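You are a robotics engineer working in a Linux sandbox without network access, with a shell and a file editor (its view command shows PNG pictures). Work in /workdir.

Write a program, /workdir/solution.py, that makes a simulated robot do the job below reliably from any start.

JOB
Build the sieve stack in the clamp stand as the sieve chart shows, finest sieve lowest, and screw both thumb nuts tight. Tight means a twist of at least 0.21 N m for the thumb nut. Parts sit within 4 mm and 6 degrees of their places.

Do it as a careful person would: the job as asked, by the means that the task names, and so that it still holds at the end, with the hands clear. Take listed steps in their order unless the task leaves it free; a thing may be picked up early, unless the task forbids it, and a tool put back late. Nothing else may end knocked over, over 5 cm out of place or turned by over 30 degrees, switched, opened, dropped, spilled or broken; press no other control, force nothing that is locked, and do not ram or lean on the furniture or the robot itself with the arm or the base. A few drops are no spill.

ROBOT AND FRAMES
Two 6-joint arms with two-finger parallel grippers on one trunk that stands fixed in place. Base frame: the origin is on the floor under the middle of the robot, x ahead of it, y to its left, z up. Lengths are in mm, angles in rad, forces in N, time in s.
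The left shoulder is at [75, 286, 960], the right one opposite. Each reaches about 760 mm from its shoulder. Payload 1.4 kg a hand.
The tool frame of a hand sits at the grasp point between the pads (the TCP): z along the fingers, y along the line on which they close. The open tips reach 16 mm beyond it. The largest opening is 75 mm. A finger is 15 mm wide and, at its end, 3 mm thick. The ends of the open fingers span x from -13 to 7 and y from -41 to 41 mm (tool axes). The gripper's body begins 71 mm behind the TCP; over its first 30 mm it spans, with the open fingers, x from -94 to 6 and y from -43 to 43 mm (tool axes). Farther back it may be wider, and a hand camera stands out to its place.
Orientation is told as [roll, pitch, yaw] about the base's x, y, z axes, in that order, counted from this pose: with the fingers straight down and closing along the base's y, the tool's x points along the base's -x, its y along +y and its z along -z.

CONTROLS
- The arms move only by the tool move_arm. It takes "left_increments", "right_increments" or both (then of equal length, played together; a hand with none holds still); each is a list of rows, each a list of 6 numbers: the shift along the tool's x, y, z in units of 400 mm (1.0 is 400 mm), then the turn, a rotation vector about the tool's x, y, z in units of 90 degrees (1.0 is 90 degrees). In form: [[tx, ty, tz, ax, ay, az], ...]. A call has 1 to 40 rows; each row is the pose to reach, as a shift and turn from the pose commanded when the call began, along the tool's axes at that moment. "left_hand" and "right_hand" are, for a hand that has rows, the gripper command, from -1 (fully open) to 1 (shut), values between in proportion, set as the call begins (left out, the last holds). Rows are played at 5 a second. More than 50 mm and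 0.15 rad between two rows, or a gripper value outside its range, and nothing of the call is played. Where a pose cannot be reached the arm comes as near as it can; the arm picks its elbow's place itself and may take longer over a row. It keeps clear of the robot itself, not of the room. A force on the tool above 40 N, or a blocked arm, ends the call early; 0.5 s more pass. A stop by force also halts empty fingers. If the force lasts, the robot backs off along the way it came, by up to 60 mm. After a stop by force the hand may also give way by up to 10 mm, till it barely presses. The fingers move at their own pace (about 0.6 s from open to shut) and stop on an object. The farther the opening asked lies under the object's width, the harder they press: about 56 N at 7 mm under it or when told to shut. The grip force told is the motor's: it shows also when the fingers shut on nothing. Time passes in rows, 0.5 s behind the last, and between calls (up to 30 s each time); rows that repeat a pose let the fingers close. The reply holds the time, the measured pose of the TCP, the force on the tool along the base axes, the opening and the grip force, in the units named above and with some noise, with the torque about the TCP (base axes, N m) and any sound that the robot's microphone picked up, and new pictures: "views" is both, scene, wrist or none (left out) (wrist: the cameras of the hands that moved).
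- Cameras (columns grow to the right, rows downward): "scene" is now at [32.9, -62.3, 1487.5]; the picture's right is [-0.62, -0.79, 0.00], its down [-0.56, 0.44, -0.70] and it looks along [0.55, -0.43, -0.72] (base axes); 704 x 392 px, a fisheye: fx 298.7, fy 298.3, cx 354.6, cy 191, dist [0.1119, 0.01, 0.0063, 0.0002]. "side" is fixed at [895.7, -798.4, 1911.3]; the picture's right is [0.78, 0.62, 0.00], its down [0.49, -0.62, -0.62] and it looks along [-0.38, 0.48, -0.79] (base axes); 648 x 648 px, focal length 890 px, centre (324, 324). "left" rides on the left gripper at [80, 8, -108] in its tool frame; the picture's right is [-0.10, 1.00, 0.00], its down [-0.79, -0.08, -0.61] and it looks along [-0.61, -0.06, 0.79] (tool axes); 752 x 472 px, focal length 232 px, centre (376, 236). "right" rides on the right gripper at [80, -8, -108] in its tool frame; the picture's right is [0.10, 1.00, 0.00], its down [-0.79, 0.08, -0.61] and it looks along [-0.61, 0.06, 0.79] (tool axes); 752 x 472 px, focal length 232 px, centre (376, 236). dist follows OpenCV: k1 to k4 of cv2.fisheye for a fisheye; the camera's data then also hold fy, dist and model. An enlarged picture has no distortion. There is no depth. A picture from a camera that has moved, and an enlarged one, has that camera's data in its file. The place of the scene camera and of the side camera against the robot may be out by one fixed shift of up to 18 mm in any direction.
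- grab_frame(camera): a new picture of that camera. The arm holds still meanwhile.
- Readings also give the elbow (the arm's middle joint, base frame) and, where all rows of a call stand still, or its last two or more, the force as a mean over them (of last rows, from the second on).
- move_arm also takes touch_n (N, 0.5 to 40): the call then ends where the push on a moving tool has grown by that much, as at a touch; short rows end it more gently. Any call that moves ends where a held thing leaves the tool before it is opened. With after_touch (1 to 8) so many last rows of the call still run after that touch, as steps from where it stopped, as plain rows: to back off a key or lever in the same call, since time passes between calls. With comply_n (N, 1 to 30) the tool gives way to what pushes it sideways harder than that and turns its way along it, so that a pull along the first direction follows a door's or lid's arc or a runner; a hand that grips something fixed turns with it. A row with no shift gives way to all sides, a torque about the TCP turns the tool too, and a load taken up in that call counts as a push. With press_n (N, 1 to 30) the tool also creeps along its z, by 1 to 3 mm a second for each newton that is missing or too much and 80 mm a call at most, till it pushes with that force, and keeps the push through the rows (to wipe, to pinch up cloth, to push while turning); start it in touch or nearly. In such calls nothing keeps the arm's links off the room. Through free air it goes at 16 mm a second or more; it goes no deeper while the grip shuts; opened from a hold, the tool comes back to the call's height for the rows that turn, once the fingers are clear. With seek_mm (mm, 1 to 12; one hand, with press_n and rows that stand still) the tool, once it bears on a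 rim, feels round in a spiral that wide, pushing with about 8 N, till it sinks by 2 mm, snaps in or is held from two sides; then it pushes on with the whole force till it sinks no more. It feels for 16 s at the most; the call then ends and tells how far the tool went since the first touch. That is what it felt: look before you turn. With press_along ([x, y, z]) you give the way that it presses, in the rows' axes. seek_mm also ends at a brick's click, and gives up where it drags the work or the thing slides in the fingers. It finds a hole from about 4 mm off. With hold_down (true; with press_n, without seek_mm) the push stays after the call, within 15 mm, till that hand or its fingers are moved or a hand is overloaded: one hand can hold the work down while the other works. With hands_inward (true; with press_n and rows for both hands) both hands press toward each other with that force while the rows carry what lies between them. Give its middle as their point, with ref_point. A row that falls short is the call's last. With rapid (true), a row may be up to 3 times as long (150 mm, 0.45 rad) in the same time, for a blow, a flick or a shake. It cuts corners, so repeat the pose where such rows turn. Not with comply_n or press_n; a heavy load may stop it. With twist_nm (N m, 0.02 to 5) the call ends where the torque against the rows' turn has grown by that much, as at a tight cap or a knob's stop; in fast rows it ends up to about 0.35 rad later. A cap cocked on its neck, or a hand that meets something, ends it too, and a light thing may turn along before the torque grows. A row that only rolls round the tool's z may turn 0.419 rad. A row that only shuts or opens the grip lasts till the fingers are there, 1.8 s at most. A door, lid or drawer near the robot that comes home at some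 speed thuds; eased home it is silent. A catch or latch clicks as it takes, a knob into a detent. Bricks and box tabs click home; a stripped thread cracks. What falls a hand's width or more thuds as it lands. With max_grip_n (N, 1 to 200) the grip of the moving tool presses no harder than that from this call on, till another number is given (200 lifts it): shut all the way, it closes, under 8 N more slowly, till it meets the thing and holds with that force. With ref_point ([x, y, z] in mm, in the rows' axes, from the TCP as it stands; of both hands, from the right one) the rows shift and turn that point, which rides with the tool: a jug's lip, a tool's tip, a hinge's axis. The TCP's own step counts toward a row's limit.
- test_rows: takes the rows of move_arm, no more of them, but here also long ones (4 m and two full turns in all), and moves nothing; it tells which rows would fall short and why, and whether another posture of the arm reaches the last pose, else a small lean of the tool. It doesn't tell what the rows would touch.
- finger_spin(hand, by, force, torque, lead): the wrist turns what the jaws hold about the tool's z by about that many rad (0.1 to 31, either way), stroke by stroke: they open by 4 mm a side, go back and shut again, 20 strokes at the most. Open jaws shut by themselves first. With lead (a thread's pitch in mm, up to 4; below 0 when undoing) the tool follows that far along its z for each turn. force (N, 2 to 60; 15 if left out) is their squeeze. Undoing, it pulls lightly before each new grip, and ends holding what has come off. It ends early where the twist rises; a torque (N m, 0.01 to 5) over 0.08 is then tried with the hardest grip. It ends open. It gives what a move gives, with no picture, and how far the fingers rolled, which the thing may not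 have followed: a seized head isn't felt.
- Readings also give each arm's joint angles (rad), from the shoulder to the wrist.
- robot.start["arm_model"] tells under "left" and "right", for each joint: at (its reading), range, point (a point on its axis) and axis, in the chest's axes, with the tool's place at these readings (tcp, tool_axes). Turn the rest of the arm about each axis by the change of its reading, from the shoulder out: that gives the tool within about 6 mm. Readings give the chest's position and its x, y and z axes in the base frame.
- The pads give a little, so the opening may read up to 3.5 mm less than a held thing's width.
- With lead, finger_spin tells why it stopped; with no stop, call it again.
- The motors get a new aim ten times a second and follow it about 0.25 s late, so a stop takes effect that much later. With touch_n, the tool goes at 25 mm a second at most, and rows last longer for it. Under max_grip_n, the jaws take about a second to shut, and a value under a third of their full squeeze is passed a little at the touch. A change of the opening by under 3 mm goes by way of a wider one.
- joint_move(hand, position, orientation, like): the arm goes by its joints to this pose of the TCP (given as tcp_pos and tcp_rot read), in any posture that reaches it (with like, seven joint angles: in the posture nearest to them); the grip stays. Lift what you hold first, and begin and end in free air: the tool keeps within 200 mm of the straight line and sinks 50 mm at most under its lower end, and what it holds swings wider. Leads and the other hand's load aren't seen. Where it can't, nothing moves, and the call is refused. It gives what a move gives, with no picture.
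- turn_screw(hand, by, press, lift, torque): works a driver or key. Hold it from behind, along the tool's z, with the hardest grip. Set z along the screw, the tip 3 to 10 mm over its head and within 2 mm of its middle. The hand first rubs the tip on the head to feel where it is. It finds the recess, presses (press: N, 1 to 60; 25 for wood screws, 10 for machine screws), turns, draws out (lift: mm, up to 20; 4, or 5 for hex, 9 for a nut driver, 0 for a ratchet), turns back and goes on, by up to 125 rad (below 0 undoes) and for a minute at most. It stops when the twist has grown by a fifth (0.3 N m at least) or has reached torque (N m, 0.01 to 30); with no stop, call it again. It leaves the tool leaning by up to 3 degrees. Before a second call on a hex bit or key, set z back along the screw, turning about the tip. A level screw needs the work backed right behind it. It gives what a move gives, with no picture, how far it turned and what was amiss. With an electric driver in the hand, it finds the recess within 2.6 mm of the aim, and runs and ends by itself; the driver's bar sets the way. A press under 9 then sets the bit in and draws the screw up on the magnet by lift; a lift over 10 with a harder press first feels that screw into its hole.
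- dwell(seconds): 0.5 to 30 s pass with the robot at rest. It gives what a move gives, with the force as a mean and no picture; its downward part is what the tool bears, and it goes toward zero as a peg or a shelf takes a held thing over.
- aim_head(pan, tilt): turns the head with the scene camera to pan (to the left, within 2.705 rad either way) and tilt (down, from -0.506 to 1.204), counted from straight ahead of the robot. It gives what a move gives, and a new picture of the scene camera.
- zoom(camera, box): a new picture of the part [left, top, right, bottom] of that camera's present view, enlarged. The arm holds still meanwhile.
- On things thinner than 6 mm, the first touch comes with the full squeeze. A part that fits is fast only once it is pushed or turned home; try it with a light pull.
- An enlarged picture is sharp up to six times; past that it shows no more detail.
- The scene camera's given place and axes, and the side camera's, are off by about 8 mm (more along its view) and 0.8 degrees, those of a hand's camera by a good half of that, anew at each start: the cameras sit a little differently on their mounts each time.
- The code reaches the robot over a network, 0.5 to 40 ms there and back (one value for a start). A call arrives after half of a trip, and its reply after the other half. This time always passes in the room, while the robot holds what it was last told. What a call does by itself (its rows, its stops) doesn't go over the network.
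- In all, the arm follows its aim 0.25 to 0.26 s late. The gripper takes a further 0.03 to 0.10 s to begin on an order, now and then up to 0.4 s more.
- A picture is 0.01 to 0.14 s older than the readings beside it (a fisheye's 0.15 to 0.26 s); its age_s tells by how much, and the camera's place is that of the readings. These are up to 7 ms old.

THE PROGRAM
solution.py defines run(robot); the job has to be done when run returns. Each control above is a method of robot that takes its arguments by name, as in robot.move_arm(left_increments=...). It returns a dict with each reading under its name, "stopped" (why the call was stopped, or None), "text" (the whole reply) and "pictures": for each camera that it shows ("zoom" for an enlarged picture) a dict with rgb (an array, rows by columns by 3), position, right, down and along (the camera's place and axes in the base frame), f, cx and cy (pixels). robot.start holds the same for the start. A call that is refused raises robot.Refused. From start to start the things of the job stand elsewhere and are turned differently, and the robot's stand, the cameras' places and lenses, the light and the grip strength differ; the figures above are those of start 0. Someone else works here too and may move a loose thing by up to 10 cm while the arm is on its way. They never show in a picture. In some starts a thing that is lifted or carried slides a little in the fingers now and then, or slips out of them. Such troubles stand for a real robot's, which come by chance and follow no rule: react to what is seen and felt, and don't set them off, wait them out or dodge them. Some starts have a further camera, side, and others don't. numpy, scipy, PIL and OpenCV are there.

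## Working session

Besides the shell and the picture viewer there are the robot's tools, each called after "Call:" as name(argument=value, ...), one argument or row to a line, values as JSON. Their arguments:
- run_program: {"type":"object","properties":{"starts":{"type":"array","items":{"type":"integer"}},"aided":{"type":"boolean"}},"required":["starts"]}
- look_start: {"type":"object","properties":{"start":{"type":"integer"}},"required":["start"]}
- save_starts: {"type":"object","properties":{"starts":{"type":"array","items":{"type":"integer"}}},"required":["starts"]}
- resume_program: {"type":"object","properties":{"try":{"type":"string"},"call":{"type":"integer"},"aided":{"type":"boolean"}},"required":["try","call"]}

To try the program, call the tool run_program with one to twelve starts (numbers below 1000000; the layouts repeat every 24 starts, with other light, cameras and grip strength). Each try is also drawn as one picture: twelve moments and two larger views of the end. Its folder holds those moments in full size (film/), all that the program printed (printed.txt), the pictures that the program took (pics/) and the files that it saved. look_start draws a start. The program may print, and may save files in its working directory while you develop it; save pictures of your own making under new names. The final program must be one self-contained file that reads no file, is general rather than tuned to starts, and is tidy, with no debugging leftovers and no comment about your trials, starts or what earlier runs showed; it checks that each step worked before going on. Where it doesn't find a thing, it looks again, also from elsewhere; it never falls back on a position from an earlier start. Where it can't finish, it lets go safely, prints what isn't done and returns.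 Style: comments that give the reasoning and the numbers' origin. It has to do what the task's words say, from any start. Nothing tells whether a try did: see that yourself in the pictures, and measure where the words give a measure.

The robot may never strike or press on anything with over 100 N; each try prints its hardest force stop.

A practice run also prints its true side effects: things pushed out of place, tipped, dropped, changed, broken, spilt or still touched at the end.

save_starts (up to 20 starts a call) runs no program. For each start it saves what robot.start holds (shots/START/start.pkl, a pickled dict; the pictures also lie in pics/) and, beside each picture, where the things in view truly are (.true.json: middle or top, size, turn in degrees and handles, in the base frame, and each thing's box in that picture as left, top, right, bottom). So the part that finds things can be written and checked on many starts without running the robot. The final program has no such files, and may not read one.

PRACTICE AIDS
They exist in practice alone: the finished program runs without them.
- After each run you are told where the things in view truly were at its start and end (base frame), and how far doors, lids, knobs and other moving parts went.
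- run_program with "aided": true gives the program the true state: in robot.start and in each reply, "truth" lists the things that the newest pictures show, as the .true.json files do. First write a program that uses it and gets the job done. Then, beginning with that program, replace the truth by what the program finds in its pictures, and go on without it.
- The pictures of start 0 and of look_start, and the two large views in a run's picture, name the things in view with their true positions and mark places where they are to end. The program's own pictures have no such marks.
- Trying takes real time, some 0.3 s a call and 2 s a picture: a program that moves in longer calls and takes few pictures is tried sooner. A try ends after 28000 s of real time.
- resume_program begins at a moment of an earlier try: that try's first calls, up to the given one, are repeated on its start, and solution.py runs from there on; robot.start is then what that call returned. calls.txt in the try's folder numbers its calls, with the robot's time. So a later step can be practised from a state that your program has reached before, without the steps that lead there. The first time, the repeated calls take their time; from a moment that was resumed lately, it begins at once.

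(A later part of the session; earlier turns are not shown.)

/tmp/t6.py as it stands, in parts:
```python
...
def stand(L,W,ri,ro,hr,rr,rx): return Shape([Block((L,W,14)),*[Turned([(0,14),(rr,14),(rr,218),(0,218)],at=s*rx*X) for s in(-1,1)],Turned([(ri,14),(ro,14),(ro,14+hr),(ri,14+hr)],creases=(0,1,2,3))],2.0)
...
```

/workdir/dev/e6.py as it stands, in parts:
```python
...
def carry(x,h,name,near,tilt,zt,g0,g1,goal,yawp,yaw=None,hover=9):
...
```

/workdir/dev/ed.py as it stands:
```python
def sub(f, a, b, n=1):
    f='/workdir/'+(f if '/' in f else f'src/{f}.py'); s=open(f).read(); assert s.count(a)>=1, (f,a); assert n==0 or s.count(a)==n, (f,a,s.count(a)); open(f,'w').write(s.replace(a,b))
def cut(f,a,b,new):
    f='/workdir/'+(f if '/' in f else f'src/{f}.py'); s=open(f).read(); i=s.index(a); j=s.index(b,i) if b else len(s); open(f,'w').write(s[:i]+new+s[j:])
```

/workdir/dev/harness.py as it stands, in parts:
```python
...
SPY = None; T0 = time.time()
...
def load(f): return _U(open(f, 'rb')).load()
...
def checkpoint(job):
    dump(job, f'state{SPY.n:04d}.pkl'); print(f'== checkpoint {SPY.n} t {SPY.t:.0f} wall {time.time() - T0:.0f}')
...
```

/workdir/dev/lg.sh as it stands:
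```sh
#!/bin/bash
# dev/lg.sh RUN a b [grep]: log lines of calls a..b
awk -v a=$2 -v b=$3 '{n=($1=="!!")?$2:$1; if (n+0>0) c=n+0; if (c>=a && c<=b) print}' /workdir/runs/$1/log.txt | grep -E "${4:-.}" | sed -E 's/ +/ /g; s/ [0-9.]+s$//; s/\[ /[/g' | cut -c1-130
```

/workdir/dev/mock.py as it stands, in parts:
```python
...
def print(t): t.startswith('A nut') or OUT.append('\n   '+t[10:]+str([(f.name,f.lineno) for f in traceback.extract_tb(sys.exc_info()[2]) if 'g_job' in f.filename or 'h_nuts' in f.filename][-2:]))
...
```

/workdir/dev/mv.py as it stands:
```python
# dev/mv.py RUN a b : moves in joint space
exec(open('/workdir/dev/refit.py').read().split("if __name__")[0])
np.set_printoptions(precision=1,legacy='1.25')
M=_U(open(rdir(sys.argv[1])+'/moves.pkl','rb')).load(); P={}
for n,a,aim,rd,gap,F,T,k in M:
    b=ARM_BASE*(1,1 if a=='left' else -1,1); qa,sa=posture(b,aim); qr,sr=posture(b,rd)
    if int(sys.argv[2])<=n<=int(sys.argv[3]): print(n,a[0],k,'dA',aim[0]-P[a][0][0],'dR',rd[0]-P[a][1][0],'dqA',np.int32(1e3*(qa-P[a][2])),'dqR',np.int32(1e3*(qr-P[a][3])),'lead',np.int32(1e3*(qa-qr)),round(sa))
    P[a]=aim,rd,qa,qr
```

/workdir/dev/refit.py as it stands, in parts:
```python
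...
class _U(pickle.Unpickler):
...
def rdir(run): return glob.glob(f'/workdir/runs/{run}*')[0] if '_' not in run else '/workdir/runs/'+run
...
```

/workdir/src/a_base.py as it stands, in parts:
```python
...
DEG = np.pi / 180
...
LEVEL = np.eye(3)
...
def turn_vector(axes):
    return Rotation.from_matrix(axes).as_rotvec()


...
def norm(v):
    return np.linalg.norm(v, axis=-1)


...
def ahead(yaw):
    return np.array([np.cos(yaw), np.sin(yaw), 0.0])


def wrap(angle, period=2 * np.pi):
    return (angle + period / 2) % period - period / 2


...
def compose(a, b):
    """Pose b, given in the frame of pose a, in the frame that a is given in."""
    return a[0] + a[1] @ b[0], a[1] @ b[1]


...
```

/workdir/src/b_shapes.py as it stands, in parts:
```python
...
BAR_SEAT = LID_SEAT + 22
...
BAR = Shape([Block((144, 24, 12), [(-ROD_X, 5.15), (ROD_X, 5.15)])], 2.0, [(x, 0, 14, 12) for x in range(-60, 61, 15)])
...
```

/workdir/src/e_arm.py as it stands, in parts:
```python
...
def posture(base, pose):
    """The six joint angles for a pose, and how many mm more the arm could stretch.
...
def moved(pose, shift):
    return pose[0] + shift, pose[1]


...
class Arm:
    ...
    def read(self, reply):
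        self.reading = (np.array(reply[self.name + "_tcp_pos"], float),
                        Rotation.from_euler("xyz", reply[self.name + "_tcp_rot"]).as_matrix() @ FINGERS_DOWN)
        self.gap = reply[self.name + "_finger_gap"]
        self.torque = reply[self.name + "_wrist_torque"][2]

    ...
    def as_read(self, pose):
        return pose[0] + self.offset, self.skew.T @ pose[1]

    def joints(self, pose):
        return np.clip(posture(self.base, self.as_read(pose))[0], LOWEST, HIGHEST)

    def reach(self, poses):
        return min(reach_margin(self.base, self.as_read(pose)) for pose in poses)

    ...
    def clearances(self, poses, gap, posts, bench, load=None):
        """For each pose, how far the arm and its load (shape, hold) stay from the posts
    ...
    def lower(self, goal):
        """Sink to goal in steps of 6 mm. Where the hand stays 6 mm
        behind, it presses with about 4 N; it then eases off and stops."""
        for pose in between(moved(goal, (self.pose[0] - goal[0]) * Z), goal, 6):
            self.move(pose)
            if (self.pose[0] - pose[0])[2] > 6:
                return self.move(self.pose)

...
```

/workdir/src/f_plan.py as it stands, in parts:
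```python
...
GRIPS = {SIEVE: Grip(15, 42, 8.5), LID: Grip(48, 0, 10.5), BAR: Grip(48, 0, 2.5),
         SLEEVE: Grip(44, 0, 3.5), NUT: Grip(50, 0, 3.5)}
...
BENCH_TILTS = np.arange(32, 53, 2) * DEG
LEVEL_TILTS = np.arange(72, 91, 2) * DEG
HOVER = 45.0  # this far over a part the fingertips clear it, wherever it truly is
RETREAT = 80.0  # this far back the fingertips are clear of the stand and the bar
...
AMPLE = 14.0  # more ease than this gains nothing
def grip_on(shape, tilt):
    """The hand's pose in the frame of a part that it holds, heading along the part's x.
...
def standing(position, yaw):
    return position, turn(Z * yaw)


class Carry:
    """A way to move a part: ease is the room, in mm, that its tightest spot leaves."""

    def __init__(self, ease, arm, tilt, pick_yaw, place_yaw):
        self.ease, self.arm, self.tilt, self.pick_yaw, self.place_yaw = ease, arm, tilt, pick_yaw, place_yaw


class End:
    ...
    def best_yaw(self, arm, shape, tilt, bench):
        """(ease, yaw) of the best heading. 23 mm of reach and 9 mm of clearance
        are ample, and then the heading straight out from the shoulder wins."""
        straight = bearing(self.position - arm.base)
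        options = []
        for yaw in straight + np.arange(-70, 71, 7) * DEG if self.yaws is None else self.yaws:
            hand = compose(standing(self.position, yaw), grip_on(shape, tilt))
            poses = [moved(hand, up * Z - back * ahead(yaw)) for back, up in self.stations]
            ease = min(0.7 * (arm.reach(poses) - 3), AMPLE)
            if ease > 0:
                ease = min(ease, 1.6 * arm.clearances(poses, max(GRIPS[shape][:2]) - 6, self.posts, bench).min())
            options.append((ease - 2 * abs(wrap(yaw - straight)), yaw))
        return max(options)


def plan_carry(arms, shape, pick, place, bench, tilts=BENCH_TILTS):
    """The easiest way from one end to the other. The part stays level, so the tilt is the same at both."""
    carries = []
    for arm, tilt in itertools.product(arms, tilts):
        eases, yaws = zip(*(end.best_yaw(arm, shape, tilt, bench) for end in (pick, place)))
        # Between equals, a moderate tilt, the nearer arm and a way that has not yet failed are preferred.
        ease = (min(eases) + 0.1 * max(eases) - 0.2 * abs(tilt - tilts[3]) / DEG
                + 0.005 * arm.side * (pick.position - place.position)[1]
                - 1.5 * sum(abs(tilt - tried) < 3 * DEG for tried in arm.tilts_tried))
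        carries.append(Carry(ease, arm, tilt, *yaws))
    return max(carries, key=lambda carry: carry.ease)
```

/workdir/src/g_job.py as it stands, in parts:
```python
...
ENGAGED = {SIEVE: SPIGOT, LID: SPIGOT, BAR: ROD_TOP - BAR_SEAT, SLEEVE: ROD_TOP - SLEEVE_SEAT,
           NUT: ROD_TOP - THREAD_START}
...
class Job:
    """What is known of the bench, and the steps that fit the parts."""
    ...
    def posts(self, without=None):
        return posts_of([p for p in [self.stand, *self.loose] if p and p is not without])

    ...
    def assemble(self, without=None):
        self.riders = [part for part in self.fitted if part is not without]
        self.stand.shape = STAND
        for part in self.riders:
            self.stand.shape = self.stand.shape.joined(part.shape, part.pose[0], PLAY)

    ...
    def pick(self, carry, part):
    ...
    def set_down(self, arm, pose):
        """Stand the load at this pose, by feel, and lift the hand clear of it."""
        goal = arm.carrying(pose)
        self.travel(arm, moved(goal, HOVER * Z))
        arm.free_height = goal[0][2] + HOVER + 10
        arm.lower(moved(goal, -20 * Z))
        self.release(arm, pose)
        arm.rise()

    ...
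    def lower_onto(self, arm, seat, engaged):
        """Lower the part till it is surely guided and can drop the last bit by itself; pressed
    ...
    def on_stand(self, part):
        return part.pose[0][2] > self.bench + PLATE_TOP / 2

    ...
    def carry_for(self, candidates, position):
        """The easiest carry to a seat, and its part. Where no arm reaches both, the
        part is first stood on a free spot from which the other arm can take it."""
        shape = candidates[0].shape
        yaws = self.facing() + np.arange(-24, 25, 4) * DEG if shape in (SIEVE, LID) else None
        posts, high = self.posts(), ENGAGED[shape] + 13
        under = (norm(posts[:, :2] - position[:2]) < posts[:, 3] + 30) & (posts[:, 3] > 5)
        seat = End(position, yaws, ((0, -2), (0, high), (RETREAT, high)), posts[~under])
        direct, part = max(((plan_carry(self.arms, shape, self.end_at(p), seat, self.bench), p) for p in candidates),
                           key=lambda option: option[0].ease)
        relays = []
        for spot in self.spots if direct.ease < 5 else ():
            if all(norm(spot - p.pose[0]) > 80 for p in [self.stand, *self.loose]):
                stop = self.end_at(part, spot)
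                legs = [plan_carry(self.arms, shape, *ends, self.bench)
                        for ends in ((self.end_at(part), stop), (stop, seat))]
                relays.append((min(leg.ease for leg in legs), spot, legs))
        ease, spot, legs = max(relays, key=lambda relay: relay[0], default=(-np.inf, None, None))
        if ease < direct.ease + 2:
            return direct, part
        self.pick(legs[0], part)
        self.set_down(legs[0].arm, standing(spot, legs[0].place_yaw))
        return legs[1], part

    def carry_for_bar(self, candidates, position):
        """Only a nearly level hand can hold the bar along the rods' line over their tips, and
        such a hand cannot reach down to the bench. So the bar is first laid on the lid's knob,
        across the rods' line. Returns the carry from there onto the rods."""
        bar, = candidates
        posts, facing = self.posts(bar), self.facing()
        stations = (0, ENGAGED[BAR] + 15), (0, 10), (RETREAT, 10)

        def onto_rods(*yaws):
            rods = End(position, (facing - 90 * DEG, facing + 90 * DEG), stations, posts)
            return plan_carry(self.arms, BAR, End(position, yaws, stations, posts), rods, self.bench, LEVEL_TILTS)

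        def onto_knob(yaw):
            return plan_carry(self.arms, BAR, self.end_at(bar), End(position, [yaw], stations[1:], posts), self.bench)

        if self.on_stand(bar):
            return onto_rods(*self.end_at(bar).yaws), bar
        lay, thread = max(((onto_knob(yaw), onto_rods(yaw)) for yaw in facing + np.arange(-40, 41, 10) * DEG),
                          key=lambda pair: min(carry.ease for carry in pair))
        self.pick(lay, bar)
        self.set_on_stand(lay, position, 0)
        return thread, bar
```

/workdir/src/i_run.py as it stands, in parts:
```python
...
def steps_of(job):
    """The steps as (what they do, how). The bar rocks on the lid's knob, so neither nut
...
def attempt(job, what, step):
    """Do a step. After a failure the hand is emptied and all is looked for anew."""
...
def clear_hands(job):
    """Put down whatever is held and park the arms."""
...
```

```bash
cd /workdir; export OMP_NUM_THREADS=1 OPENBLAS_NUM_THREADS=1; grep -E "firm|!!|rehearsed" runs/038_start85/log.txt | cut -c1-150; grep PICK runs/038_start108/log.txt; dev/lg.sh 038_start108 325 390; python3 dev/mv.py 038_start108 352 386
```

```text
  545 rehearsed right [ 81.8  56.4  31.    5.6 -19.8 -45.2] [0.03, 0.04, -0.01, 0.04, 0.06, -0.01]
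  651 rehearsed left [  16.8   -6.6  -30.   -53.4  -76.8 -100.2] [0.05, 0.0, -0.01, 0.01, 0.04, 0.07]
  759 firm False 0 0 6 2 -1 -1 1 2 2 6 2 3 3 5 6 6 6 2 2 Fz 11.1
  780 firm False -5 3 0 -1 0 1 8 8 6 2 10 8 7 6 8 6 7 6 -4 Fz 14.5
  801 firm False 2 -2 3 4 0 6 5 6 7 13 11 9 12 13 12 16 10 -1 -6 Fz 13.7
  822 firm False 1 -2 8 9 10 13 12 11 15 17 15 17 19 17 16 19 17 9 2 Fz 12.8
  834 firm True 9 8 17 19 16 16 19 57 35 4 Fz 11.0
  875 rehearsed right [ 82.3  56.9  31.5   6.1 -19.3 -44.7] [0.04, 0.01, 0.07, 0.05, 0.03, 0.03]
  901 firm False -2 -2 10 11 11 10 13 11 9 4 7 9 10 10 11 7 7 4 8 11 10 7 4 -5 Fz 10.1
  926 firm True 2 4 10 15 14 15 17 16 16 13 12 14 15 14 13 18 13 19 19 20 43 32 -2 Fz 10.4
26 t=50 PICK pan [608.9 139.9 782.8] left tilt 44 yaw -16/-8 ease 14
57 t=112 PICK 0.125 mm sieve [428.7 154.1 782.8] left tilt 46 yaw -22/-8 ease 14
85 t=146 PICK 0.25 mm sieve [ 613.8 -220.5  782.8] right tilt 50 yaw 8/8 ease 13
129 t=204 PICK 0.5 mm sieve [610.3 228.4 782.8] left tilt 48 yaw -7/-8 ease 14
160 t=249 PICK 1 mm sieve [477.   53.1 782.8] left tilt 50 yaw -31/-8 ease 12
186 t=281 PICK 2 mm sieve [ 606.2 -143.5  782.8] right tilt 52 yaw 9/16 ease 12
215 t=324 PICK 4 mm sieve [519.4 214.8 782.8] left tilt 52 yaw -11/-16 ease 13
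249 t=372 PICK lid [ 481.7 -220.6  782.8] left tilt 52 yaw -51/-24 ease 11
275 t=404 PICK bar [494.4 -74.5 782.8] right tilt 50 yaw 302/30 ease 3
315 t=459 PICK bar [609.7   6.1 986.8] right tilt 80 yaw 30/90 ease 3
418 t=589 PICK bar [615.9   6.7 987.2] right tilt 80 yaw 31/90 ease 5
559 t=788 PICK bar [617.    4.5 980.6] right tilt 90 yaw 33/90 ease 4
591 t=848 PICK bar [617.6   3.9 981.2] right tilt 84 yaw 31/90 ease 4
623 t=905 PICK bar [687.4 362.4 782.8] left tilt 38 yaw 90/-30 ease -64
651 t=958 PICK bar [617.6   6.7 980.3] right tilt 80 yaw 30/90 ease 3
683 t=1015 PICK bar [617.1   4.1 982. ] right tilt 90 yaw 32/90 ease 2
 325 BAR r5 s0.67 d [-0.1 -0.1 -0.2] a [0.1 -0.1 0.1]
 327 BAR r5 s0.70 d [0.1 0.1 0.7] a [0.3 -0.2 0.1]
 331 BAR r6 s0.75 d [0.1 -0.9 -1.9] a [-0. 0.4 -0.5]
 held gap 23.3 hold [7. -0.1 24.1] offset [3.3 2.9 1.6] skew [-5.3 -0.5 0.8]
 333 ASM r20 s0.71 d [-5.7 -16.2 -7.6] a [-3.8 1.9 1. ] top [0.4 0. ]
 333 BAR r5 s0.88 d [0. -0.2 -0. ] a [-0.1 -0.1 -0. ]
 335 ASM r10 s0.72 d [0.2 -0.9 -0.2] a [-0.2 0.6 -0.6] top [-0. -0.3]
 337 ASM r10 s0.69 d [0.2 -0.9 0.3] a [-0.2 0. -0.2] top [-0.5 -0.5]
 339 ASM r10 s0.74 d [0.4 0.4 0.5] a [0.2 -0.2 0.1] top [-0.2 0.5]
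 342 ASM r7 s0.40 d [7.7 -2.7 -4.3] a [-0.4 -2. 0. ] top [-0.1 1. ]
 342 ASM r20 s0.71 d [6.9 0.8 14.9] a [0.2 -2.2 0.3] top [-0.4 1.1]
 342 BAR r3 s0.84 d [0. 0.1 -0. ] a [-0.3 -0.4 -0.1]
 342 miss [-13.6 -1.9 45.2] lean 1.6 gap 23.3 
 347 ASM r7 s0.33 d [-4.7 -0.2 -6.7] a [0. 1.9 0. ] top [-0.3 1.1]
 347 ASM r20 s0.58 d [-5.1 0.3 -12.6] a [-0.1 2. 0. ] top [-0.3 1.2]
 347 BAR r3 s0.84 d [0. -0.2 -0.1] a [0. 0.1 0. ]
 347 miss [-9.2 -4.9 47.5] lean 1.2 gap 23.3 
 352 ASM r7 s0.71 d [-1.7 0.9 -0.5] a [-0.2 0.2 0.1] top [-0.5 1.6]
 352 BAR r3 s0.86 d [0. -0.2 -0.2] a [-0.6 -0.4 -0. ]
 352 miss [-8.1 -4.3 42.7] lean 1.2 gap 23.3 
 357 ASM r7 s0.75 d [1.5 0.9 -0. ] a [-0. -0. -0.1] top [-0.5 1.8]
 357 BAR r3 s0.85 d [-0.1 0.2 0.1] a [-0.1 0.5 0. ]
 357 miss [-11. -4.7 43.9] lean 0.9 gap 23.3 
 362 ASM r7 s0.70 d [-1.3 -1.7 -1.6] a [-0.8 -0.1 0. ] top [-0.6 1.8]
 362 BAR r3 s0.88 d [0.1 -0.4 -0.2] a [0. -0.3 0. ]
 362 miss [-8.7 -2.5 45.5] lean 1.7 gap 23.3 
 367 ASM r7 s0.73 d [-0.1 0.9 -0.3] a [0.6 0.2 -0.1] top [-0.5 2.2]
 367 BAR r3 s0.84 d [-0. 0.2 0.1] a [0.1 -0. -0. ]
 367 miss [-8.6 -2.6 42.5] lean 1.2 gap 23.3 
 372 ASM r7 s0.72 d [-0.3 -1.3 -0.2] a [0.1 -0. -0. ] top [-0.6 2.4]
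 372 BAR r3 s0.86 d [0. -0.2 -0.1] a [0.1 -0.1 0. ]
 372 miss [-7.7 -1.9 43.5] lean 0.9 gap 23.3 
 377 ASM r7 s0.72 d [0.8 -0.5 -0.2] a [0. 0.1 -0. ] top [-0.5 2.6]
 377 BAR r3 s0.85 d [-0. -0. -0.] a [-0.1 -0. 0. ]
 377 miss [-8.2 -2.3 43.3] lean 0.4 gap 23.3 
 382 ASM r7 s0.71 d [2.5 -1.3 0.7] a [-0. -0.1 -0.1] top [-0.5 2.7]
 382 BAR r3 s0.85 d [0. -0. -0.1] a [-0.2 0.1 0. ]
 382 miss [-8.1 -2.3 42.8] lean 0.4 gap 23.3 
385 Could not fit the bar: the right arm falls short.
353 r (2, 56.0) dA [ 5.4  2.5 -0.9] dR [ 0.1  1.5 -0.1] dqA [  3   6   0 -46 -15  29] dqR [  1 -10  31 -48   3  41] lead [  0  16 -31  19 -11   5] 3
354 r (2, 56.2) dA [-1.1 -1.2 -3.6] dR [-0.2 -0.7 -0.8] dqA [ -1   1   0  26  -1 -20] dqR [  0   4 -15  28  -7 -16] lead [  0  13 -16  17  -6   1] 2
355 r (2, 56.0) dA [-3.5  0.6  0.9] dR [0.4 0.1 0.7] dqA [ 0  1  0  1 18 19] dqR [ -1  10 -16  -4  10  13] lead [ 0  4  0 22  1  7] 2
356 r (2, 56.5) dA [ 2.2 -0.2  3.6] dR [-1.2 -0.4  1.4] dqA [  1 -10   0   3 -20 -20] dqR [  1 -10   0  44 -14 -25] lead [  0   4   0 -18  -3  12] 2
358 r (2, 56.2) dA [ 2.1  2.3 -3. ] dR [ 0.9  2.5 -0.8] dqA [  1  13   0 -40  13  22] dqR [  0   5  19 -80  25  36] lead [  0  12 -19  21 -15  -1] 2
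359 r (2, 56.1) dA [ 0.9 -1.6 -3.9] dR [ 0.2 -0.2 -0.9] dqA [  0   0   0  26 -17 -20] dqR [  0   1  -3   8  -2 -10] lead [  0  11 -15  39 -30 -11] 2
360 r (2, 56.1) dA [ 0.3 -0.1 -0.1] dR [ 0.1 -0.1 -0.3] dqA [ 0  0  0  1 -2 -2] dqR [0 0 0 0 0 0] lead [  0  10 -15  40 -33 -12] 2
361 r (2, 55.7) dA [ 0.3  0.  -0. ] dR [0. 0. 0.] dqA [ 0  0  0  1 -2 -2] dqR [ 0 -5  9 -5 -2  1] lead [  0  15 -25  47 -33 -16] 2
363 r (2, 56.1) dA [-3.6 -0.  -0.5] dR [-0.5 -0.7 -0.9] dqA [  3  -9   0  48 -11 -38] dqR [  2  -4  -9  51 -22 -52] lead [  1  10 -16  44 -22  -2] 2
364 r (2, 56.2) dA [-0.2 -0.3 -3.6] dR [ 0.  -0.5 -0.3] dqA [ 0  6  0  1 -1 20] dqR [-1  4 -8  5  2  2] lead [  1  11  -7  40 -27  14] 2
365 r (2, 56.1) dA [-0.3  0.5  0.9] dR [-0.4  0.9  0.3] dqA [ 1 -2  0  1 -2  2] dqR [ 1  0  0 -3  0  6] lead [  1  10  -8  45 -29  10] 2
366 r (2, 55.8) dA [ 1.1 -0.5 -0.4] dR [ 0.2 -0.1  0. ] dqA [  0   0   0   1  -2 -14] dqR [ 0  0 -4  7 -6  0] lead [  0   9  -4  38 -25  -3] 2
368 r (2, 55.9) dA [2.3 1.2 3.8] dR [2.  0.4 0.8] dqA [ -2   6   0 -58  24  44] dqR [ -1   7  -4 -27   9  28] lead [  0   9   0   7 -10  12] 2
369 r (2, 56.5) dA [-0.5 -2.  -1.8] dR [-0.5 -0.3  0. ] dqA [ -1  -4   0  29 -19  -1] dqR [ 0 -1  0  3 -2  6] lead [ -1   5   0  33 -26   4] 2
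370 r (2, 55.8) dA [ 0.1  0.  -1.9] dR [ 0.2 -0.2 -0.8] dqA [  0   3   0   2   6 -18] dqR [ 0 -1  4 -3 -2 -3] lead [ -1  11  -4  39 -18 -10] 2
371 r (2, 56.5) dA [-1.4  0.3  0.4] dR [-1.  -0.7  0. ] dqA [ 0  0  0  0 11  0] dqR [ -1  -9  21 -11   8  -3] lead [  0  21 -26  50 -15  -6] 2
373 r (2, 56.2) dA [ 2.3 -1.  -3.3] dR [ 1.4 -0.2 -0.6] dqA [  0   2   0   5 -17  -3] dqR [  0   6 -12   6  -7  -1] lead [  0  17 -13  49 -26  -8] 2
374 r (2, 56.2) dA [-2.2 -0.3  0.5] dR [0.8 0.  0.8] dqA [-1  2  0  0 17 10] dqR [  0   6 -13   8   7  -8] lead [ -1  12   0  40 -15  10] 2
375 r (2, 56.3) dA [ 1.2 -0.6  3.9] dR [-0.6 -0.1  0.7] dqA [  0  -9   0   0 -18   9] dqR [ 0 -3  0  6 -7  6] lead [ -1   6   0  35 -27  13] 2
376 r (2, 55.9) dA [-1.5  0.4 -4. ] dR [-0.7 -0.5 -1.2] dqA [ 0  9  0  0 18  0] dqR [-1  4  0 -8  9 12] lead [  0  11   0  44 -18   0] 2
378 r (2, 56.3) dA [ 4.  -0.4 -1.1] dR [1.1 0.7 0.2] dqA [  0   0   0 -10 -17  -8] dqR [ 1  0  0 -1 -6 -4] lead [ -2  13   0  34 -28  -3] 2
379 r (2, 56.8) dA [-2.7 -0.9  2.4] dR [ 0.3 -1.8  0.2] dqA [-2 -1  0  0 17 18] dqR [-3  0  0  4  5  0] lead [ -1  11   0  31 -15  15] 2
380 r (2, 56.1) dA [ 1.8  0.4 -1.7] dR [ 0.6  1.3 -0.1] dqA [  2   0   0   0 -17   1] dqR [ 2  1  0 -6 -2  5] lead [ -1  10   0  38 -30  11] 2
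381 r (2, 56.2) dA [-0.2 -0.7  2.8] dR [ 0.  -1.3  0.3] dqA [ -1  -3   0   0   8 -16] dqR [-2 -1  0  7  1 -7] lead [ -1   8   0  30 -24   1] 2
383 r (2, 56.5) dA [-2.8 -2.1 12.3] dR [-2.3 -1.6  2.9] dqA [ -3 -22   0   9   4   7] dqR [-1 -9  0 23 -6  2] lead [ -3  -3   0  17 -13   5] 2
384 r (2, 56.3) dA [1.7 0.1 5. ] dR [-0.9  0.   0.4] dqA [ -1  -2   0 -28  11   0] dqR [ 0 -1  0  0  0  2] lead [ -5  -5   0 -10  -1   4] 2
385 r (9, 56.3) dA [-29.7 -82.  -11.6] dR [-24.6 -86.1 -13.7] dqA [-142  -36    0  606   89 -552] dqR [-147  -48   24  561   60 -523] lead [  0   7 -24  34  27 -24] 2
386 r (3, 56.7) dA [-5.6 -3.9  7.7] dR [-7.2 -1.8  9.8] dqA [ -1 -30   0  37 -42  26] dqR [  0 -19 -12  52 -11   3] lead [  0  -3 -12  19  -4  -1] 2
```

View /workdir/runs/038_start85/film.png

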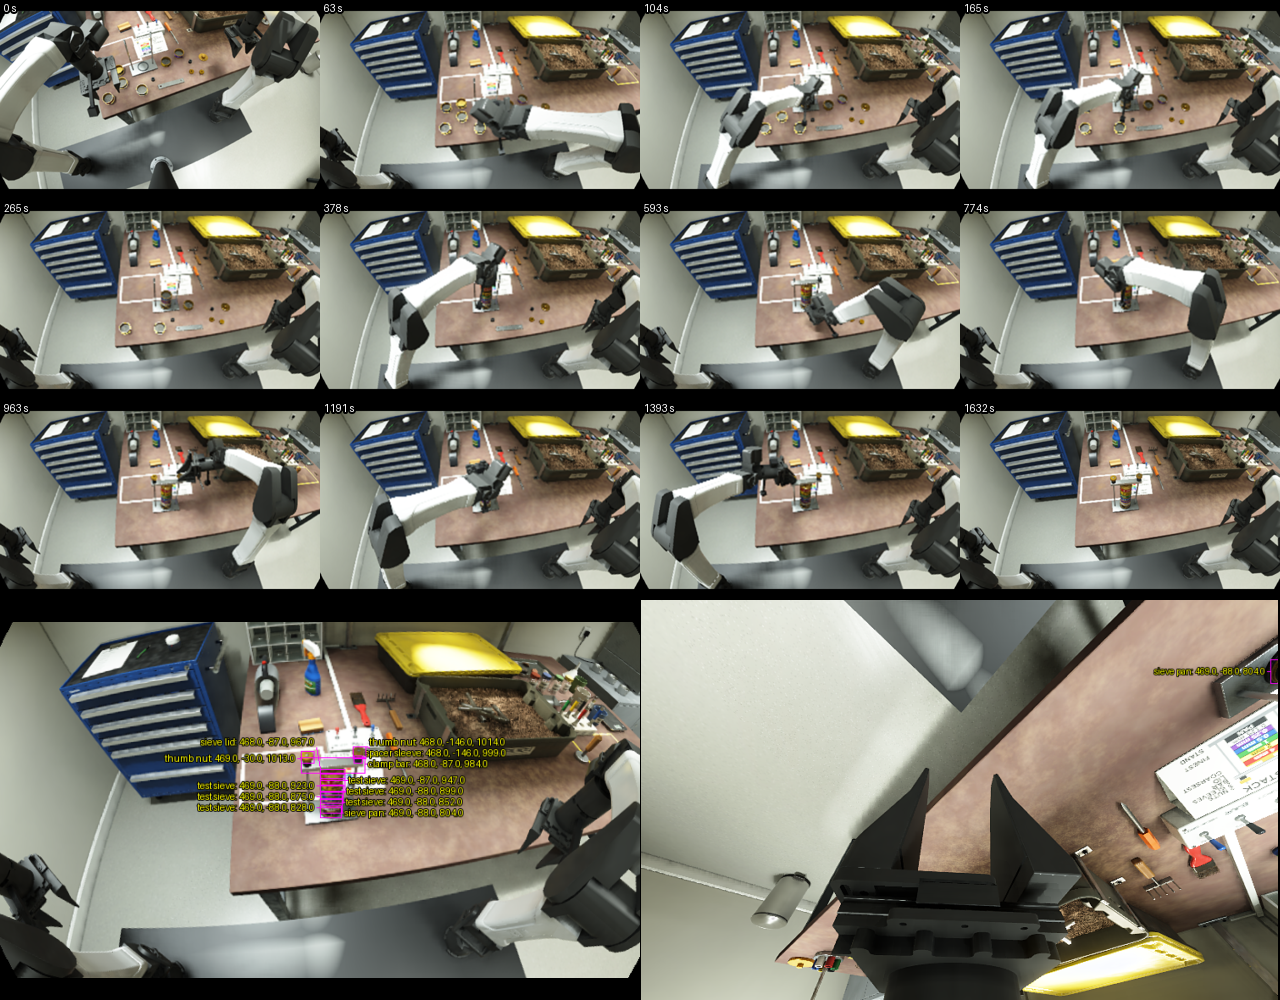

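```bash
cd /workdir; export OMP_NUM_THREADS=1 OPENBLAS_NUM_THREADS=1; python3 dev/mv.py 038_start108 332 346 | cut -c1-175; dev/lg.sh 038_start108 386 420; dev/lg.sh 038_start108 484 533; python3 dev/mv.py 038_start108 486 506 | cut -d' ' -f1-40 | sed -E 's/dqA.*lead/lead/; s/ +/ /g'
for r in 034_start50 034_start53 036_start52 036_start55 037_start61 038_start85; do grep "PICK bar" runs/$r/log.txt | tail -1; awk '/PICK bar/{n++} n==2&&/held gap/{print; getline; print; exit}' runs/$r/log.txt | sed -E 's/ +/ /g'; done
```

```text
332 r (20, 55.5) dA [-62.1  -6.4 -83.9] dR [-61.6  -6.3 -77.8] dqA [-224  248  -39  -75 1240 -349] dqR [-222  237  -48  -48 1221 -333] lead [ -2   2   1 -23  19 -13] 111
334 r (3, 55.9) dA [  5.7 -10.1   9.9] dR [  7.9 -10.8  11.9] dqA [ -19   19 -203  481   26 -245] dqR [ -21   18 -200  450   26 -248] lead [  0   3  -1   6  19 -10] 80
336 r (5, 56.2) dA [11.3  1.1 36.4] dR [ 7.1  1.4 36.2] dqA [  -1   11 -175  171  -18   18] dqR [   0    9 -171  187    0   -6] lead [-1  5 -5 -8  0 14] 58
338 r (5, 55.7) dA [25.6 -0.7 23.9] dR [27.3 -0.4 23.4] dqA [ -12  131 -328  219   10  -36] dqR [ -11  136 -340  226   -1  -27] lead [ -2   0   6 -16  12   4] 25
340 r (2, 56.1) dA [-1.2  1.6 15. ] dR [-0.1  0.6  6.2] dqA [  1 -13 -11 -23  13  27] dqR [  0  -1 -14   0   4  11] lead [ -1 -12   8 -39  21  20] 24
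341 r (4, 56.4) dA [ 27.   -3.1 -11.5] dR [26.5 -0.3  5.8] dqA [ -16  238 -412  215   13  -46] dqR [ -15  220 -406  150   51  -36] lead [ -1   5   2  25 -16  11] 3
343 r (3, 56.1) dA [-0.9 -0.6  5.9] dR [-3.  -2.4 -7.9] dqA [  0 -13   0   9 -13   8] dqR [  0  -1   4  48 -26  12] lead [  0  -7  -2 -13  -3   6] 3
344 r (3, 56.4) dA [4.  0.4 2.1] dR [3.5 0.9 1.3] dqA [  0   2  -1 -28   1 -18] dqR [  0   3  -4 -18  -1 -13] lead [ -2  -8   0 -23   0   2] 3
345 r (3, 57.0) dA [-3.5 -0.7 -0.4] dR [-1.6 -0.9  5.1] dqA [ 0 -2  0 21  2 19] dqR [ -1 -10   0  12   1   0] lead [ -1   0   0 -14   0  22] 3
346 r (3, 56.2) dA [ 3.7  0.9 -4.9] dR [ 2.6  0.1 -8.2] dqA [  0  11   0 -23  -3   2] dqR [  0  16   0 -16  -1  15] lead [  0  -4   0 -20  -1   9] 3
 396 lowered [4.7 2. 20.1] cmd [0.9 -1.1 -1.1]
 412 ASM r45 s0.62 d [4.7 -1. -14.6] a [-6.9 1. 0.1] top [-0.5 2.6]
 413 ASM r10 s0.62 d [-0.2 0.1 0.1] a [-0.1 -0.1 0.2] top [-0.5 2.3]
 414 ASM r12 s0.60 d [-0.4 -0. 0.1] a [0. 0.2 0.5] top [-1. 1.]
 414 BAR r6 s0.70 d [6.5 0.6 0.4] a [0.2 0.4 0.3]
 417 ASM r45 s0.66 d [6.3 6.7 -3.4] a [5.5 -0.7 -1.3] top [-0.9 0.1]
 418 ASM r10 s0.65 d [-0.5 0.1 0.3] a [-0. -0.2 -2.3] top [-0.9 -0.6]
 418 survey 5 of 5 bench 782.8 [609.5 6.1 782.8]
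418 t=589 PICK bar [615.9 6.7 987.2] right tilt 80 yaw 31/90 ease 5
486 Could not fit the bar: the right arm falls short.
 497 lowered [2.8 0.8 19.1] cmd [0.8 -0.8 -4. ]
 !! 498 None [('heard', 'thud')]
 513 ASM r45 s0.62 d [4.8 -1.3 -14.9] a [-6.9 1.2 0. ] top [-0.5 1.9]
 514 ASM r10 s0.62 d [-1.4 -0.1 -0. ] a [-0.1 -0. 1.4] top [-0.5 1.7]
 515 ASM r12 s0.64 d [0. -0. 0.3] a [-0. -0. 0.3] top [-1.1 0.3]
 515 BAR r6 s0.30 d [1.6 5.2 -2.9] a [0.1 -5.7 -1.2]
 517 ASM r30 s0.68 d [5.1 8.7 0.7] a [1.8 -0.9 3.1] top [-0.6 -0.2]
 524 ASM r45 s0.66 d [6. 6.6 -2.5] a [5.4 -0.7 -4.1] top [-0.5 -0.6]
 525 ASM r10 s0.66 d [0.5 0.1 -0.1] a [-0. -0.1 1.1] top [-0.6 -1. ]
 526 ASM r12 s0.65 d [-1.8 -0.2 0.3] a [0.1 0.1 -0. ] top [-1.2 -0.9]
 526 BAR r6 s0.28 d [1.6 -0.1 -7.5] a [2.3 -3.6 -1.1]
 528 ASM r30 s0.71 d [4.1 -5.1 -9.4] a [-3. -0. -1.4] top [-0.5 -0.6]
 532 survey 4 of 5 bench 782.8 [609.5 6.1 782.8]
532 Could not fit the bar: the bar is not to be seen.
486 r (9, 55.5) dA [-28.3 -83.5 -9. ] dR [-23.9 -84.4 -17.9] dqA [-144 -38 0 590 90 -538] dqR [-143 -46 36 538 55
487 r (3, 55.1) dA [-4.5 -2.9 4.2] dR [-6.5 -1.7 8.1] dqA [ 1 -23 0 29 -47 33] dqR [ 0 -5 -36 66 -13 3]
488 r (3, 55.2) dA [3.4 1.2 3.9] dR [2.8 0.3 7.9] lead
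489 r (16, 55.9) dA [ 30.8 105.6 -9.7] dR [ 26.3 107.8 -12.6] lead
490 r (2, 55.3) dA [ 0.2 1.5 -14. ] dR [ 1.1 -0.8 -18.6] dqA [ -2 23 47 -96 15 10] dqR [ -2 27 37 -65
491 r (2, 55.1) dA [-0.8 -0.8 1.7] dR [-0.2 -1.1 -0.4] lead
492 r (2, 55.1) dA [-1. 1.1 -4.8] dR [-1.8 0.4 -3.3] dqA [ 0 6 13 -22 2 9] dqR [ 1 0 13
493 r (2, 55.3) dA [ 0.5 -0.6 -11.8] dR [ 0.9 -0.7 -8.8] dqA [ -1 18 12 -21 2 -4] dqR [ -1 16 19 -42 0
494 r (2, 54.7) dA [-1.3 0.7 1.6] dR [-1.4 1.6 0.5] dqA [ 1 -3 12 -21 2 2] dqR [ 1 -1 4 -5 7
495 r (2, 55.7) dA [ 1.1 -1.5 -12.4] dR [ 3.8 -0.7 -2. ] dqA [ -1 20 11 -21 -6 -2] dqR [ -4 18 8 -54 
496 r (2, 54.7) dA [-0.6 -0.3 -5.1] dR [-0.7 1. -0.3] dqA [ 2 6 11 -16 -10 0] dqR [ 2 2 11 -28 
497 r (2, 54.8) dA [1.1 1. 5.8] dR [0. 0.1 0.7] lead [ 0 
498 r (1, 0.0) dA [0. 0. 0.] dR [-0.2 0.2 -0.9] lead [-1 4 -7 16 -2 
499 r (6, 0.0) dA [-1.2 -0.3 57.4] dR [-0.3 0.4 52.9] dqA [ 0 -89 -112 207 0 0] dqR [ 0 -80 -115 
500 r (29, 0.0) dA [-435.8 -448.8 -50.1] dR [-432.1 -450. -47.7] dqA [-1464 -564 221 1915 -8 -125] dqR [-1461 -563 209 1931 
501 l (2, 0.0) dA [2. 0.5 1.5] dR [-0.4 -0.5 2.1] lead [ -6
502 r (2, 0.0) dA [ 4.8 -2.7 -0.6] dR [ 2.1 -2.2 -0.1] dqA [ -1 -13 5 -28 15 0] dqR [ 1 -13 5 -20 2 
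326 t=533 PICK bar [ 554.5  -93.1 1006.7] left tilt 80 yaw -10/-90 ease 13
 held gap 23.1 hold [ 8.3 -0.1 22.6] offset [ 12.2 2.2 -19.7] skew [ 2.7 -0.1 -0.5]
 343 ASM r20 s0.70 d [ 0. 7.3 -0.4] a [ 1.7 -0. -0.8] top [2. 0.2] 1.0s
363 t=620 PICK bar [440.9  -3.6 988.8] left tilt 78 yaw -7/-67 ease 14
 held gap 23.2 hold [ 8.4 0. 22.8] offset [ 11.2 -2.3 -11.9] skew [-0.9 -0.3 -1.2]
 379 ASM r20 s0.63 d [ 2.3 -4.4 -1.9] a [-0.8 0.2 0.2] top [0.9 0.1] 1.0s
295 t=455 PICK bar [511.3   0.9 976.3] right tilt 78 yaw -19/91 ease 13
 held gap 23.3 hold [ 8.1 0.1 20. ] offset [22.2 -0.7 -8.4] skew [ 6.6 -3.1 0.5]
 310 ASM r20 s0.53 d [-1.4 13.9 0.9] a [ 2.8 -1. -0.3] top [ 2.4 -0.3] 0.8s
295 t=442 PICK bar [564.7  64.5 985.5] right tilt 80 yaw -10/90 ease 13
 held gap 23.2 hold [ 8.6 -0.2 24. ] offset [-0.4 -4.2 -1.7] skew [-0.7 0.6 0.4]
 309 ASM r20 s0.73 d [ 5.6 0. -4.9] a [-0.7 0.3 0.1] top [ 1.5 -0.6] 0.8s
309 t=466 PICK bar [466.3 -92.1 975.2] left tilt 78 yaw 1/-89 ease 14
 held gap 23.2 hold [ 9.3 -0.1 22.6] offset [13. 6. -6.4] skew [-1.8 -2.2 0.8]
 326 ASM r20 s0.64 d [-9.6 -3.5 -3.3] a [-0.6 2.2 -0.4] top [0.6 0.1] 0.8s
320 t=471 PICK bar [ 456.8  -87.8 1001.2] left tilt 78 yaw -0/-90 ease 14
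 held gap 23.2 hold [ 8.7 -0. 23. ] offset [ 25.1 2.2 -33.9] skew [-1.8 -2.5 -0.2]
 338 ASM r20 s0.68 d [-9.5 -2.2 -3.2] a [-0.3 1.9 -0.8] top [0.1 0.6] 0.7s
```

```bash
cd /workdir; export OMP_NUM_THREADS=1 OPENBLAS_NUM_THREADS=1
cat > /tmp/e.py <<'E'
exec(open('/workdir/dev/ed.py').read())
sub('f_plan','np.arange(72, 91, 2)','np.arange(76, 97, 2)')
sub('f_plan','''class Carry:''','''def together(eases):
    """The ease of a whole: a little under that of its tightest spot, so that the others count too."""
    return AMPLE - norm(AMPLE - np.minimum(eases, AMPLE))


class Carry:''')
sub('f_plan','''23 mm of reach and 9 mm of clearance''','''33 mm of stretch and 9 mm of clearance''')
sub('f_plan','''            ease = min(0.7 * (arm.reach(poses) - 3), AMPLE)
            if ease > 0:
                ease = min(ease, 1.6 * arm.clearances(poses, max(GRIPS[shape][:2]) - 6, self.posts, bench).min())
            options.append((ease - 2 * abs(wrap(yaw - straight)), yaw))''','''            reach = arm.reach(poses)
            room = arm.clearances(poses, max(GRIPS[shape][:2]) - 6, self.posts, bench).min() if reach > -10 else 0
            options.append((together([0.7 * (reach - 3), 1.6 * room]) - 2 * abs(wrap(yaw - straight)), yaw))''')
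sub('f_plan','''(min(eases) + 0.1 * max(eases) - 0.2''','''(together(eases) - 0.2''')
sub('g_job','''direct.ease < 5''','''direct.ease < 4''')
sub('g_job','''(min(leg.ease for leg in legs), spot, legs)''','''(together([leg.ease for leg in legs]), spot, legs)''')
sub('g_job','''min(carry.ease for carry in pair)''','''together([carry.ease for carry in pair])''')
sub('g_job','''        """Stand the load at this pose, by feel, and lift the hand clear of it."""''','''        """Stand the load at this pose and lift the hand clear of it. That goes
        by feel, except for the bar on the lid's knob, where it must balance."""''')
sub('g_job','''        arm.lower(moved(goal, -20 * Z))
''','''        if arm.held.shape is BAR and self.on_stand(arm.held):
            self.lower_onto(arm, pose, 0)
        else:
            arm.lower(moved(goal, -20 * Z))
''')
E
python3 /tmp/e.py
cat > dev/m1.py <<'E'
TRIES = 4
def main(job):
    if job is None: job = Job(SPY); job.done = 0
    else: job.assemble()
    steps = steps_of(job)[job.done:14]
    while steps and attempt(job, *steps[0]):
        steps.pop(0); job.done += 1; checkpoint(job)
    if steps: clear_hands(job)
    print('left', len(steps))
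E
(V=1 python3 dev/mock.py 1 12 7 18 3 > /tmp/a.txt & V=1 python3 dev/mock.py 2 12 10 22 13 > /tmp/b.txt; wait; cat /tmp/a.txt /tmp/b.txt)
```

```text
12 [615.  10.] pan:l46/-15/-12:12 0.1:l48/-21/-8:12<16 0.2:r52/17/8:12<20 0.5:l52/-6/-8:12<17 1 m:l52/-30/-12:10<19 2 m:r52/10/16:5<16 4 m:l52/-10/-20:5<13 lid:r38/12/52:16 lid:l52/-21/-24:3<14 bar:l52/-58/-30:-1<18 bar:l90/-30/-90:-2<18 sle:r52/26/26:-2<17 sle:l52/-19/-22:0<15 nut:r52/-1/26:-1<15 nut:r38/8/52:16 nut:l52/-21/-22:0<18 r~92 l~97 r~97 | 681 calls 97s {}
7 [565.  60.] pan:l44/-14/-8:13 0.1:l42/-19/-8:13 0.2:r50/-1/8:12<19 0.5:l38/-3/-8:14 1 m:r52/31/12:11<15 2 m:r52/-1/16:9<20 4 m:l40/-6/-16:14 lid:l42/-52/-20:12 bar:l42/-86/-20:11 bar:r84/-20/90:2 sle:l52/-32/-32:7 sle:r40/7/53:16 sle:l44/-19/-21:13 nut:l52/-24/-32:7 nut:l44/-46/-21:12 r~97 l~122 r~102 | 591 calls 46s {}
18 [565. -90.] pan:r40/35/8:12 0.1:r38/44/8:13 0.2:r38/-3/8:15 0.5:l52/-18/-12:11<19 1 m:r38/33/8:13 2 m:r38/7/8:14 4 m:r38/51/16:13 lid:r38/-17/24:16 bar:r40/356/0:13 bar:l84/0/-90:8 sle:r42/-6/17:14 sle:r48/3/29:12 nut:r42/-7/17:14 nut:r50/38/29:11 r~127 l~102 r~127 | 532 calls 35s {}
3 [465.  60.] pan:l44/-16/-8:13 0.1:l42/-18/-8:13 0.2:r38/15/8:14 0.5:l38/-5/-8:14 1 m:l38/-35/-8:13 2 m:r38/27/8:14 4 m:l38/-3/-16:15 lid:r38/6/24:15 bar:r38/93/30:13 bar:r76/30/90:11 sle:r38/41/35:14 sle:l40/-39/-25:13 nut:r38/2/35:15 nut:r48/34/44:13 r~127 l~127 r~127 | 532 calls 41s {}
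12 [615.  10.] pan:l44/-17/-8:13 0.1:l44/-23/-8:13 0.2:r52/14/16:7<20 0.5:l48/-9/-8:12 1 m:l50/-32/-8:11<19 2 m:r42/15/50:15 2 m:l52/-23/-8:11<19 4 m:l52/-12/-16:12<15 lid:l52/-51/-24:10 bar:l50/-58/-30:8 bar:l80/-30/-90:3 sle:r52/23/23:-7<14 sle:l52/-21/-24:8 nut:r52/-4/23:-6<13 nut:r42/6/50:15 nut:l52/-23/-24:8 r~87 l~107 r~92 | 600 calls 77s {}
10 [565.  10.] pan:l44/-24/-8:13 0.1:l42/-21/-8:13 0.2:r38/2/8:15 0.5:l38/-10/-8:14 1 m:l40/-35/-8:13 2 m:r44/18/12:13 4 m:l44/-8/-16:13 lid:r46/10/24:13 bar:l46/-93/-30:10 bar:l78/-30/-90:8 sle:r46/10/26:13 sle:l46/-31/-26:13 nut:r46/-2/26:13 nut:l46/-47/-26:11 r~117 l~117 r~117 | 568 calls 33s {}
22 [ 565. -140.] pan:r38/35/8:13 0.1:r38/37/8:13 0.2:r38/-23/8:15 0.5:r48/40/8:10 1 m:r38/22/8:14 2 m:r38/2/8:14 4 m:r38/45/16:13 lid:r38/-8/20:15 bar:r38/97/0:11 bar:l88/0/-90:10 sle:r40/-6/12:14 sle:r48/14/24:13 nut:r40/-13/12:15 nut:r48/-12/24:13 r~127 r~112 r~127 | 541 calls 29s {}
13 [465. -90.] pan:l44/-45/-8:12 0.1:l44/-37/-8:12 0.2:r38/-3/8:14 0.5:l38/-23/-8:14 1 m:r38/43/8:13 2 m:r38/10/8:14 4 m:l38/-30/-16:14 lid:r38/-24/24:16 bar:l38/-94/-30:12 bar:l82/-30/-90:12 sle:r38/-11/19:15 sle:r38/29/32:14 nut:r38/-8/19:15 nut:r36/-34/32:15 r~127 l~122 r~127 | 535 calls 35s {}
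```

```bash
cd /workdir; export OMP_NUM_THREADS=1 OPENBLAS_NUM_THREADS=1; sed -n 1,14p dev/refit.py | cut -c1-200
cat > dev/barplan.py <<'E'
exec(open('/workdir/dev/refit.py').read().split("if __name__")[0])
np.set_printoptions(precision=1,legacy='1.25')
job=_U(open(rdir(sys.argv[1])+f'/state{int(sys.argv[2]):04d}.pkl','rb')).load(); job.assemble()
bar=[p for p in job.loose if p.name=='bar'][0]; position=compose(job.stand.pose,(BAR_SEAT*Z,LEVEL))[0]; posts=job.posts(bar)
stations = (0, ENGAGED[BAR] + 15), (0, 10), (RETREAT, 10)
for arm in job.arms:
    print(arm.name,arm.offset,turn_vector(arm.skew)/DEG)
    for tilt in LEVEL_TILTS[::2]:
        s=''
        for yaw in (0,-20*arm.side,-30*arm.side,-90*arm.side):
            hand = compose(standing(position, yaw*DEG), grip_on(BAR, tilt)); poses = [moved(hand, up * Z - back * ahead(yaw*DEG)) for back, up in stations]
            s+=f' | {yaw}: r {[round(arm.reach([p])) for p in poses]} c {arm.clearances(poses,42,posts,job.bench).min():.0f}'
        print(round(tilt/DEG),s,[(arm.joints(p)[3:].round(2).tolist()) for p in poses[::2]],round(posture(arm.base,arm.as_read(poses[0]))[1]))
Job.pick=lambda j,c,p:print(c.arm.name,c.tilt/DEG,c.pick_yaw/DEG,c.place_yaw/DEG,c.ease); Job.set_on_stand=lambda *a:0
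job.pick(*job.carry_for_bar([bar],position))
E
python3 dev/barplan.py 038_start108 275
```

```text
# offline access to the fits of a run: fits(run) -> (call, views, shape, guess, reach, tilt, yaw, others, grain, fit)
exec(open('/workdir/dev/v.py').read())
G=globals(); SPY=None
class _U(pickle.Unpickler):
    def persistent_load(s,k): return G[k]
def rdir(run): return glob.glob(f'/workdir/runs/{run}*')[0] if '_' not in run else '/workdir/runs/'+run
def fits(run):
    d=rdir(run); P={}
    for f in sorted(glob.glob(d+'/pics/*zoom.png')):
        im=np.array(Image.open(f).convert('RGB')); P[int(im.astype(np.int64).sum())]=im
    for n,vs,*rest in _U(open(d+'/fits.pkl','rb')).load():
        yield (n,[View(P[v[4]],*v[:4]) for v in vs],*rest)
def sname(shape): return next((k for k in ('SIEVE','LID','BAR','SLEEVE','NUT','STAND','FINGERTIPS','RODS') if G[k] is shape),'ASM')
if __name__=='__main__' and len(sys.argv)>1:
left [ 3.8  3.  -3.4] [ 6.3 -1.8 -0.2]
76  | 0: r [55, 69, 85] c 16 | -20: r [75, 89, 107] c 15 | -30: r [78, 92, 103] c 14 | -90: r [-7, 4, -18] c 15 [[0.67, -1.34, 0.57], [1.21, -1.43, 1.17]] -10
80  | 0: r [64, 77, 81] c 16 | -20: r [84, 97, 93] c 15 | -30: r [87, 100, 89] c 14 | -90: r [8, 16, -2] c 15 [[0.23, -1.37, 0.3], [0.93, -1.49, 0.92]] 11
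84  | 0: r [73, 84, 78] c 15 | -20: r [93, 90, 79] c 15 | -30: r [95, 86, 74] c 15 | -90: r [15, 15, 1] c 15 [[-0.33, -1.39, -0.06], [-0.62, -1.53, -0.14]] 28
88  | 0: r [80, 88, 76] c 15 | -20: r [93, 76, 64] c 15 | -30: r [89, 72, 59] c 15 | -90: r [16, 16, -2] c 15 [[-0.8, -1.37, -0.42], [-1.54, -1.49, -1.11]] 32
92  | 0: r [86, 76, 64] c 15 | -20: r [79, 62, 49] c 15 | -30: r [75, 59, 44] c 15 | -90: r [19, 20, -13] c 15 [[-1.12, -1.34, -0.7], [-1.54, -1.42, -1.34]] 27
96  | 0: r [75, 60, 46] c 15 | -20: r [65, 49, 34] c 15 | -30: r [61, 45, 30] c 15 | -90: r [14, 11, -24] c 14 [[-1.32, -1.29, -0.89], [-1.54, -1.35, -1.42]] 20
right [ 4.3  7.3 -1.1] [-5.4  0.   1.9]
76  | 0: r [47, 60, 76] c 16 | 20: r [69, 83, 106] c 16 | 30: r [73, 86, 101] c 14 | 90: r [-3, 8, 2] c 15 [[0.56, 1.26, -0.49], [0.85, 1.37, -0.85]] -4
80  | 0: r [56, 68, 72] c 16 | 20: r [78, 90, 91] c 16 | 30: r [82, 94, 87] c 15 | 90: r [9, 19, 11] c 15 [[0.18, 1.3, -0.29], [0.32, 1.42, -0.57]] 12
84  | 0: r [63, 75, 70] c 15 | 20: r [86, 89, 76] c 16 | 30: r [90, 85, 72] c 15 | 90: r [18, 22, 8] c 15 [[-0.23, 1.31, -0.04], [-0.39, 1.45, -0.08]] 26
88  | 0: r [70, 80, 68] c 15 | 20: r [91, 75, 62] c 16 | 30: r [88, 71, 58] c 15 | 90: r [23, 23, 9] c 15 [[-0.62, 1.31, 0.23], [-1.09, 1.44, 0.49]] 34
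92  | 0: r [76, 74, 60] c 15 | 20: r [77, 61, 47] c 15 | 30: r [74, 58, 43] c 15 | 90: r [24, 25, 6] c 15 [[-0.93, 1.29, 0.47], [-1.47, 1.4, 0.88]] 34
96  | 0: r [72, 58, 42] c 15 | 20: r [63, 48, 32] c 15 | 30: r [60, 45, 28] c 15 | 90: r [20, 22, -11] c 15 [[-1.16, 1.25, 0.66], [-1.54, 1.35, 1.08]] 29
left 52.0 301.99123846822766 -19.979630305636533 3.89680416412816
right 90.0 -19.979630305636533 90.02036969436347 1.6790446337696545
```

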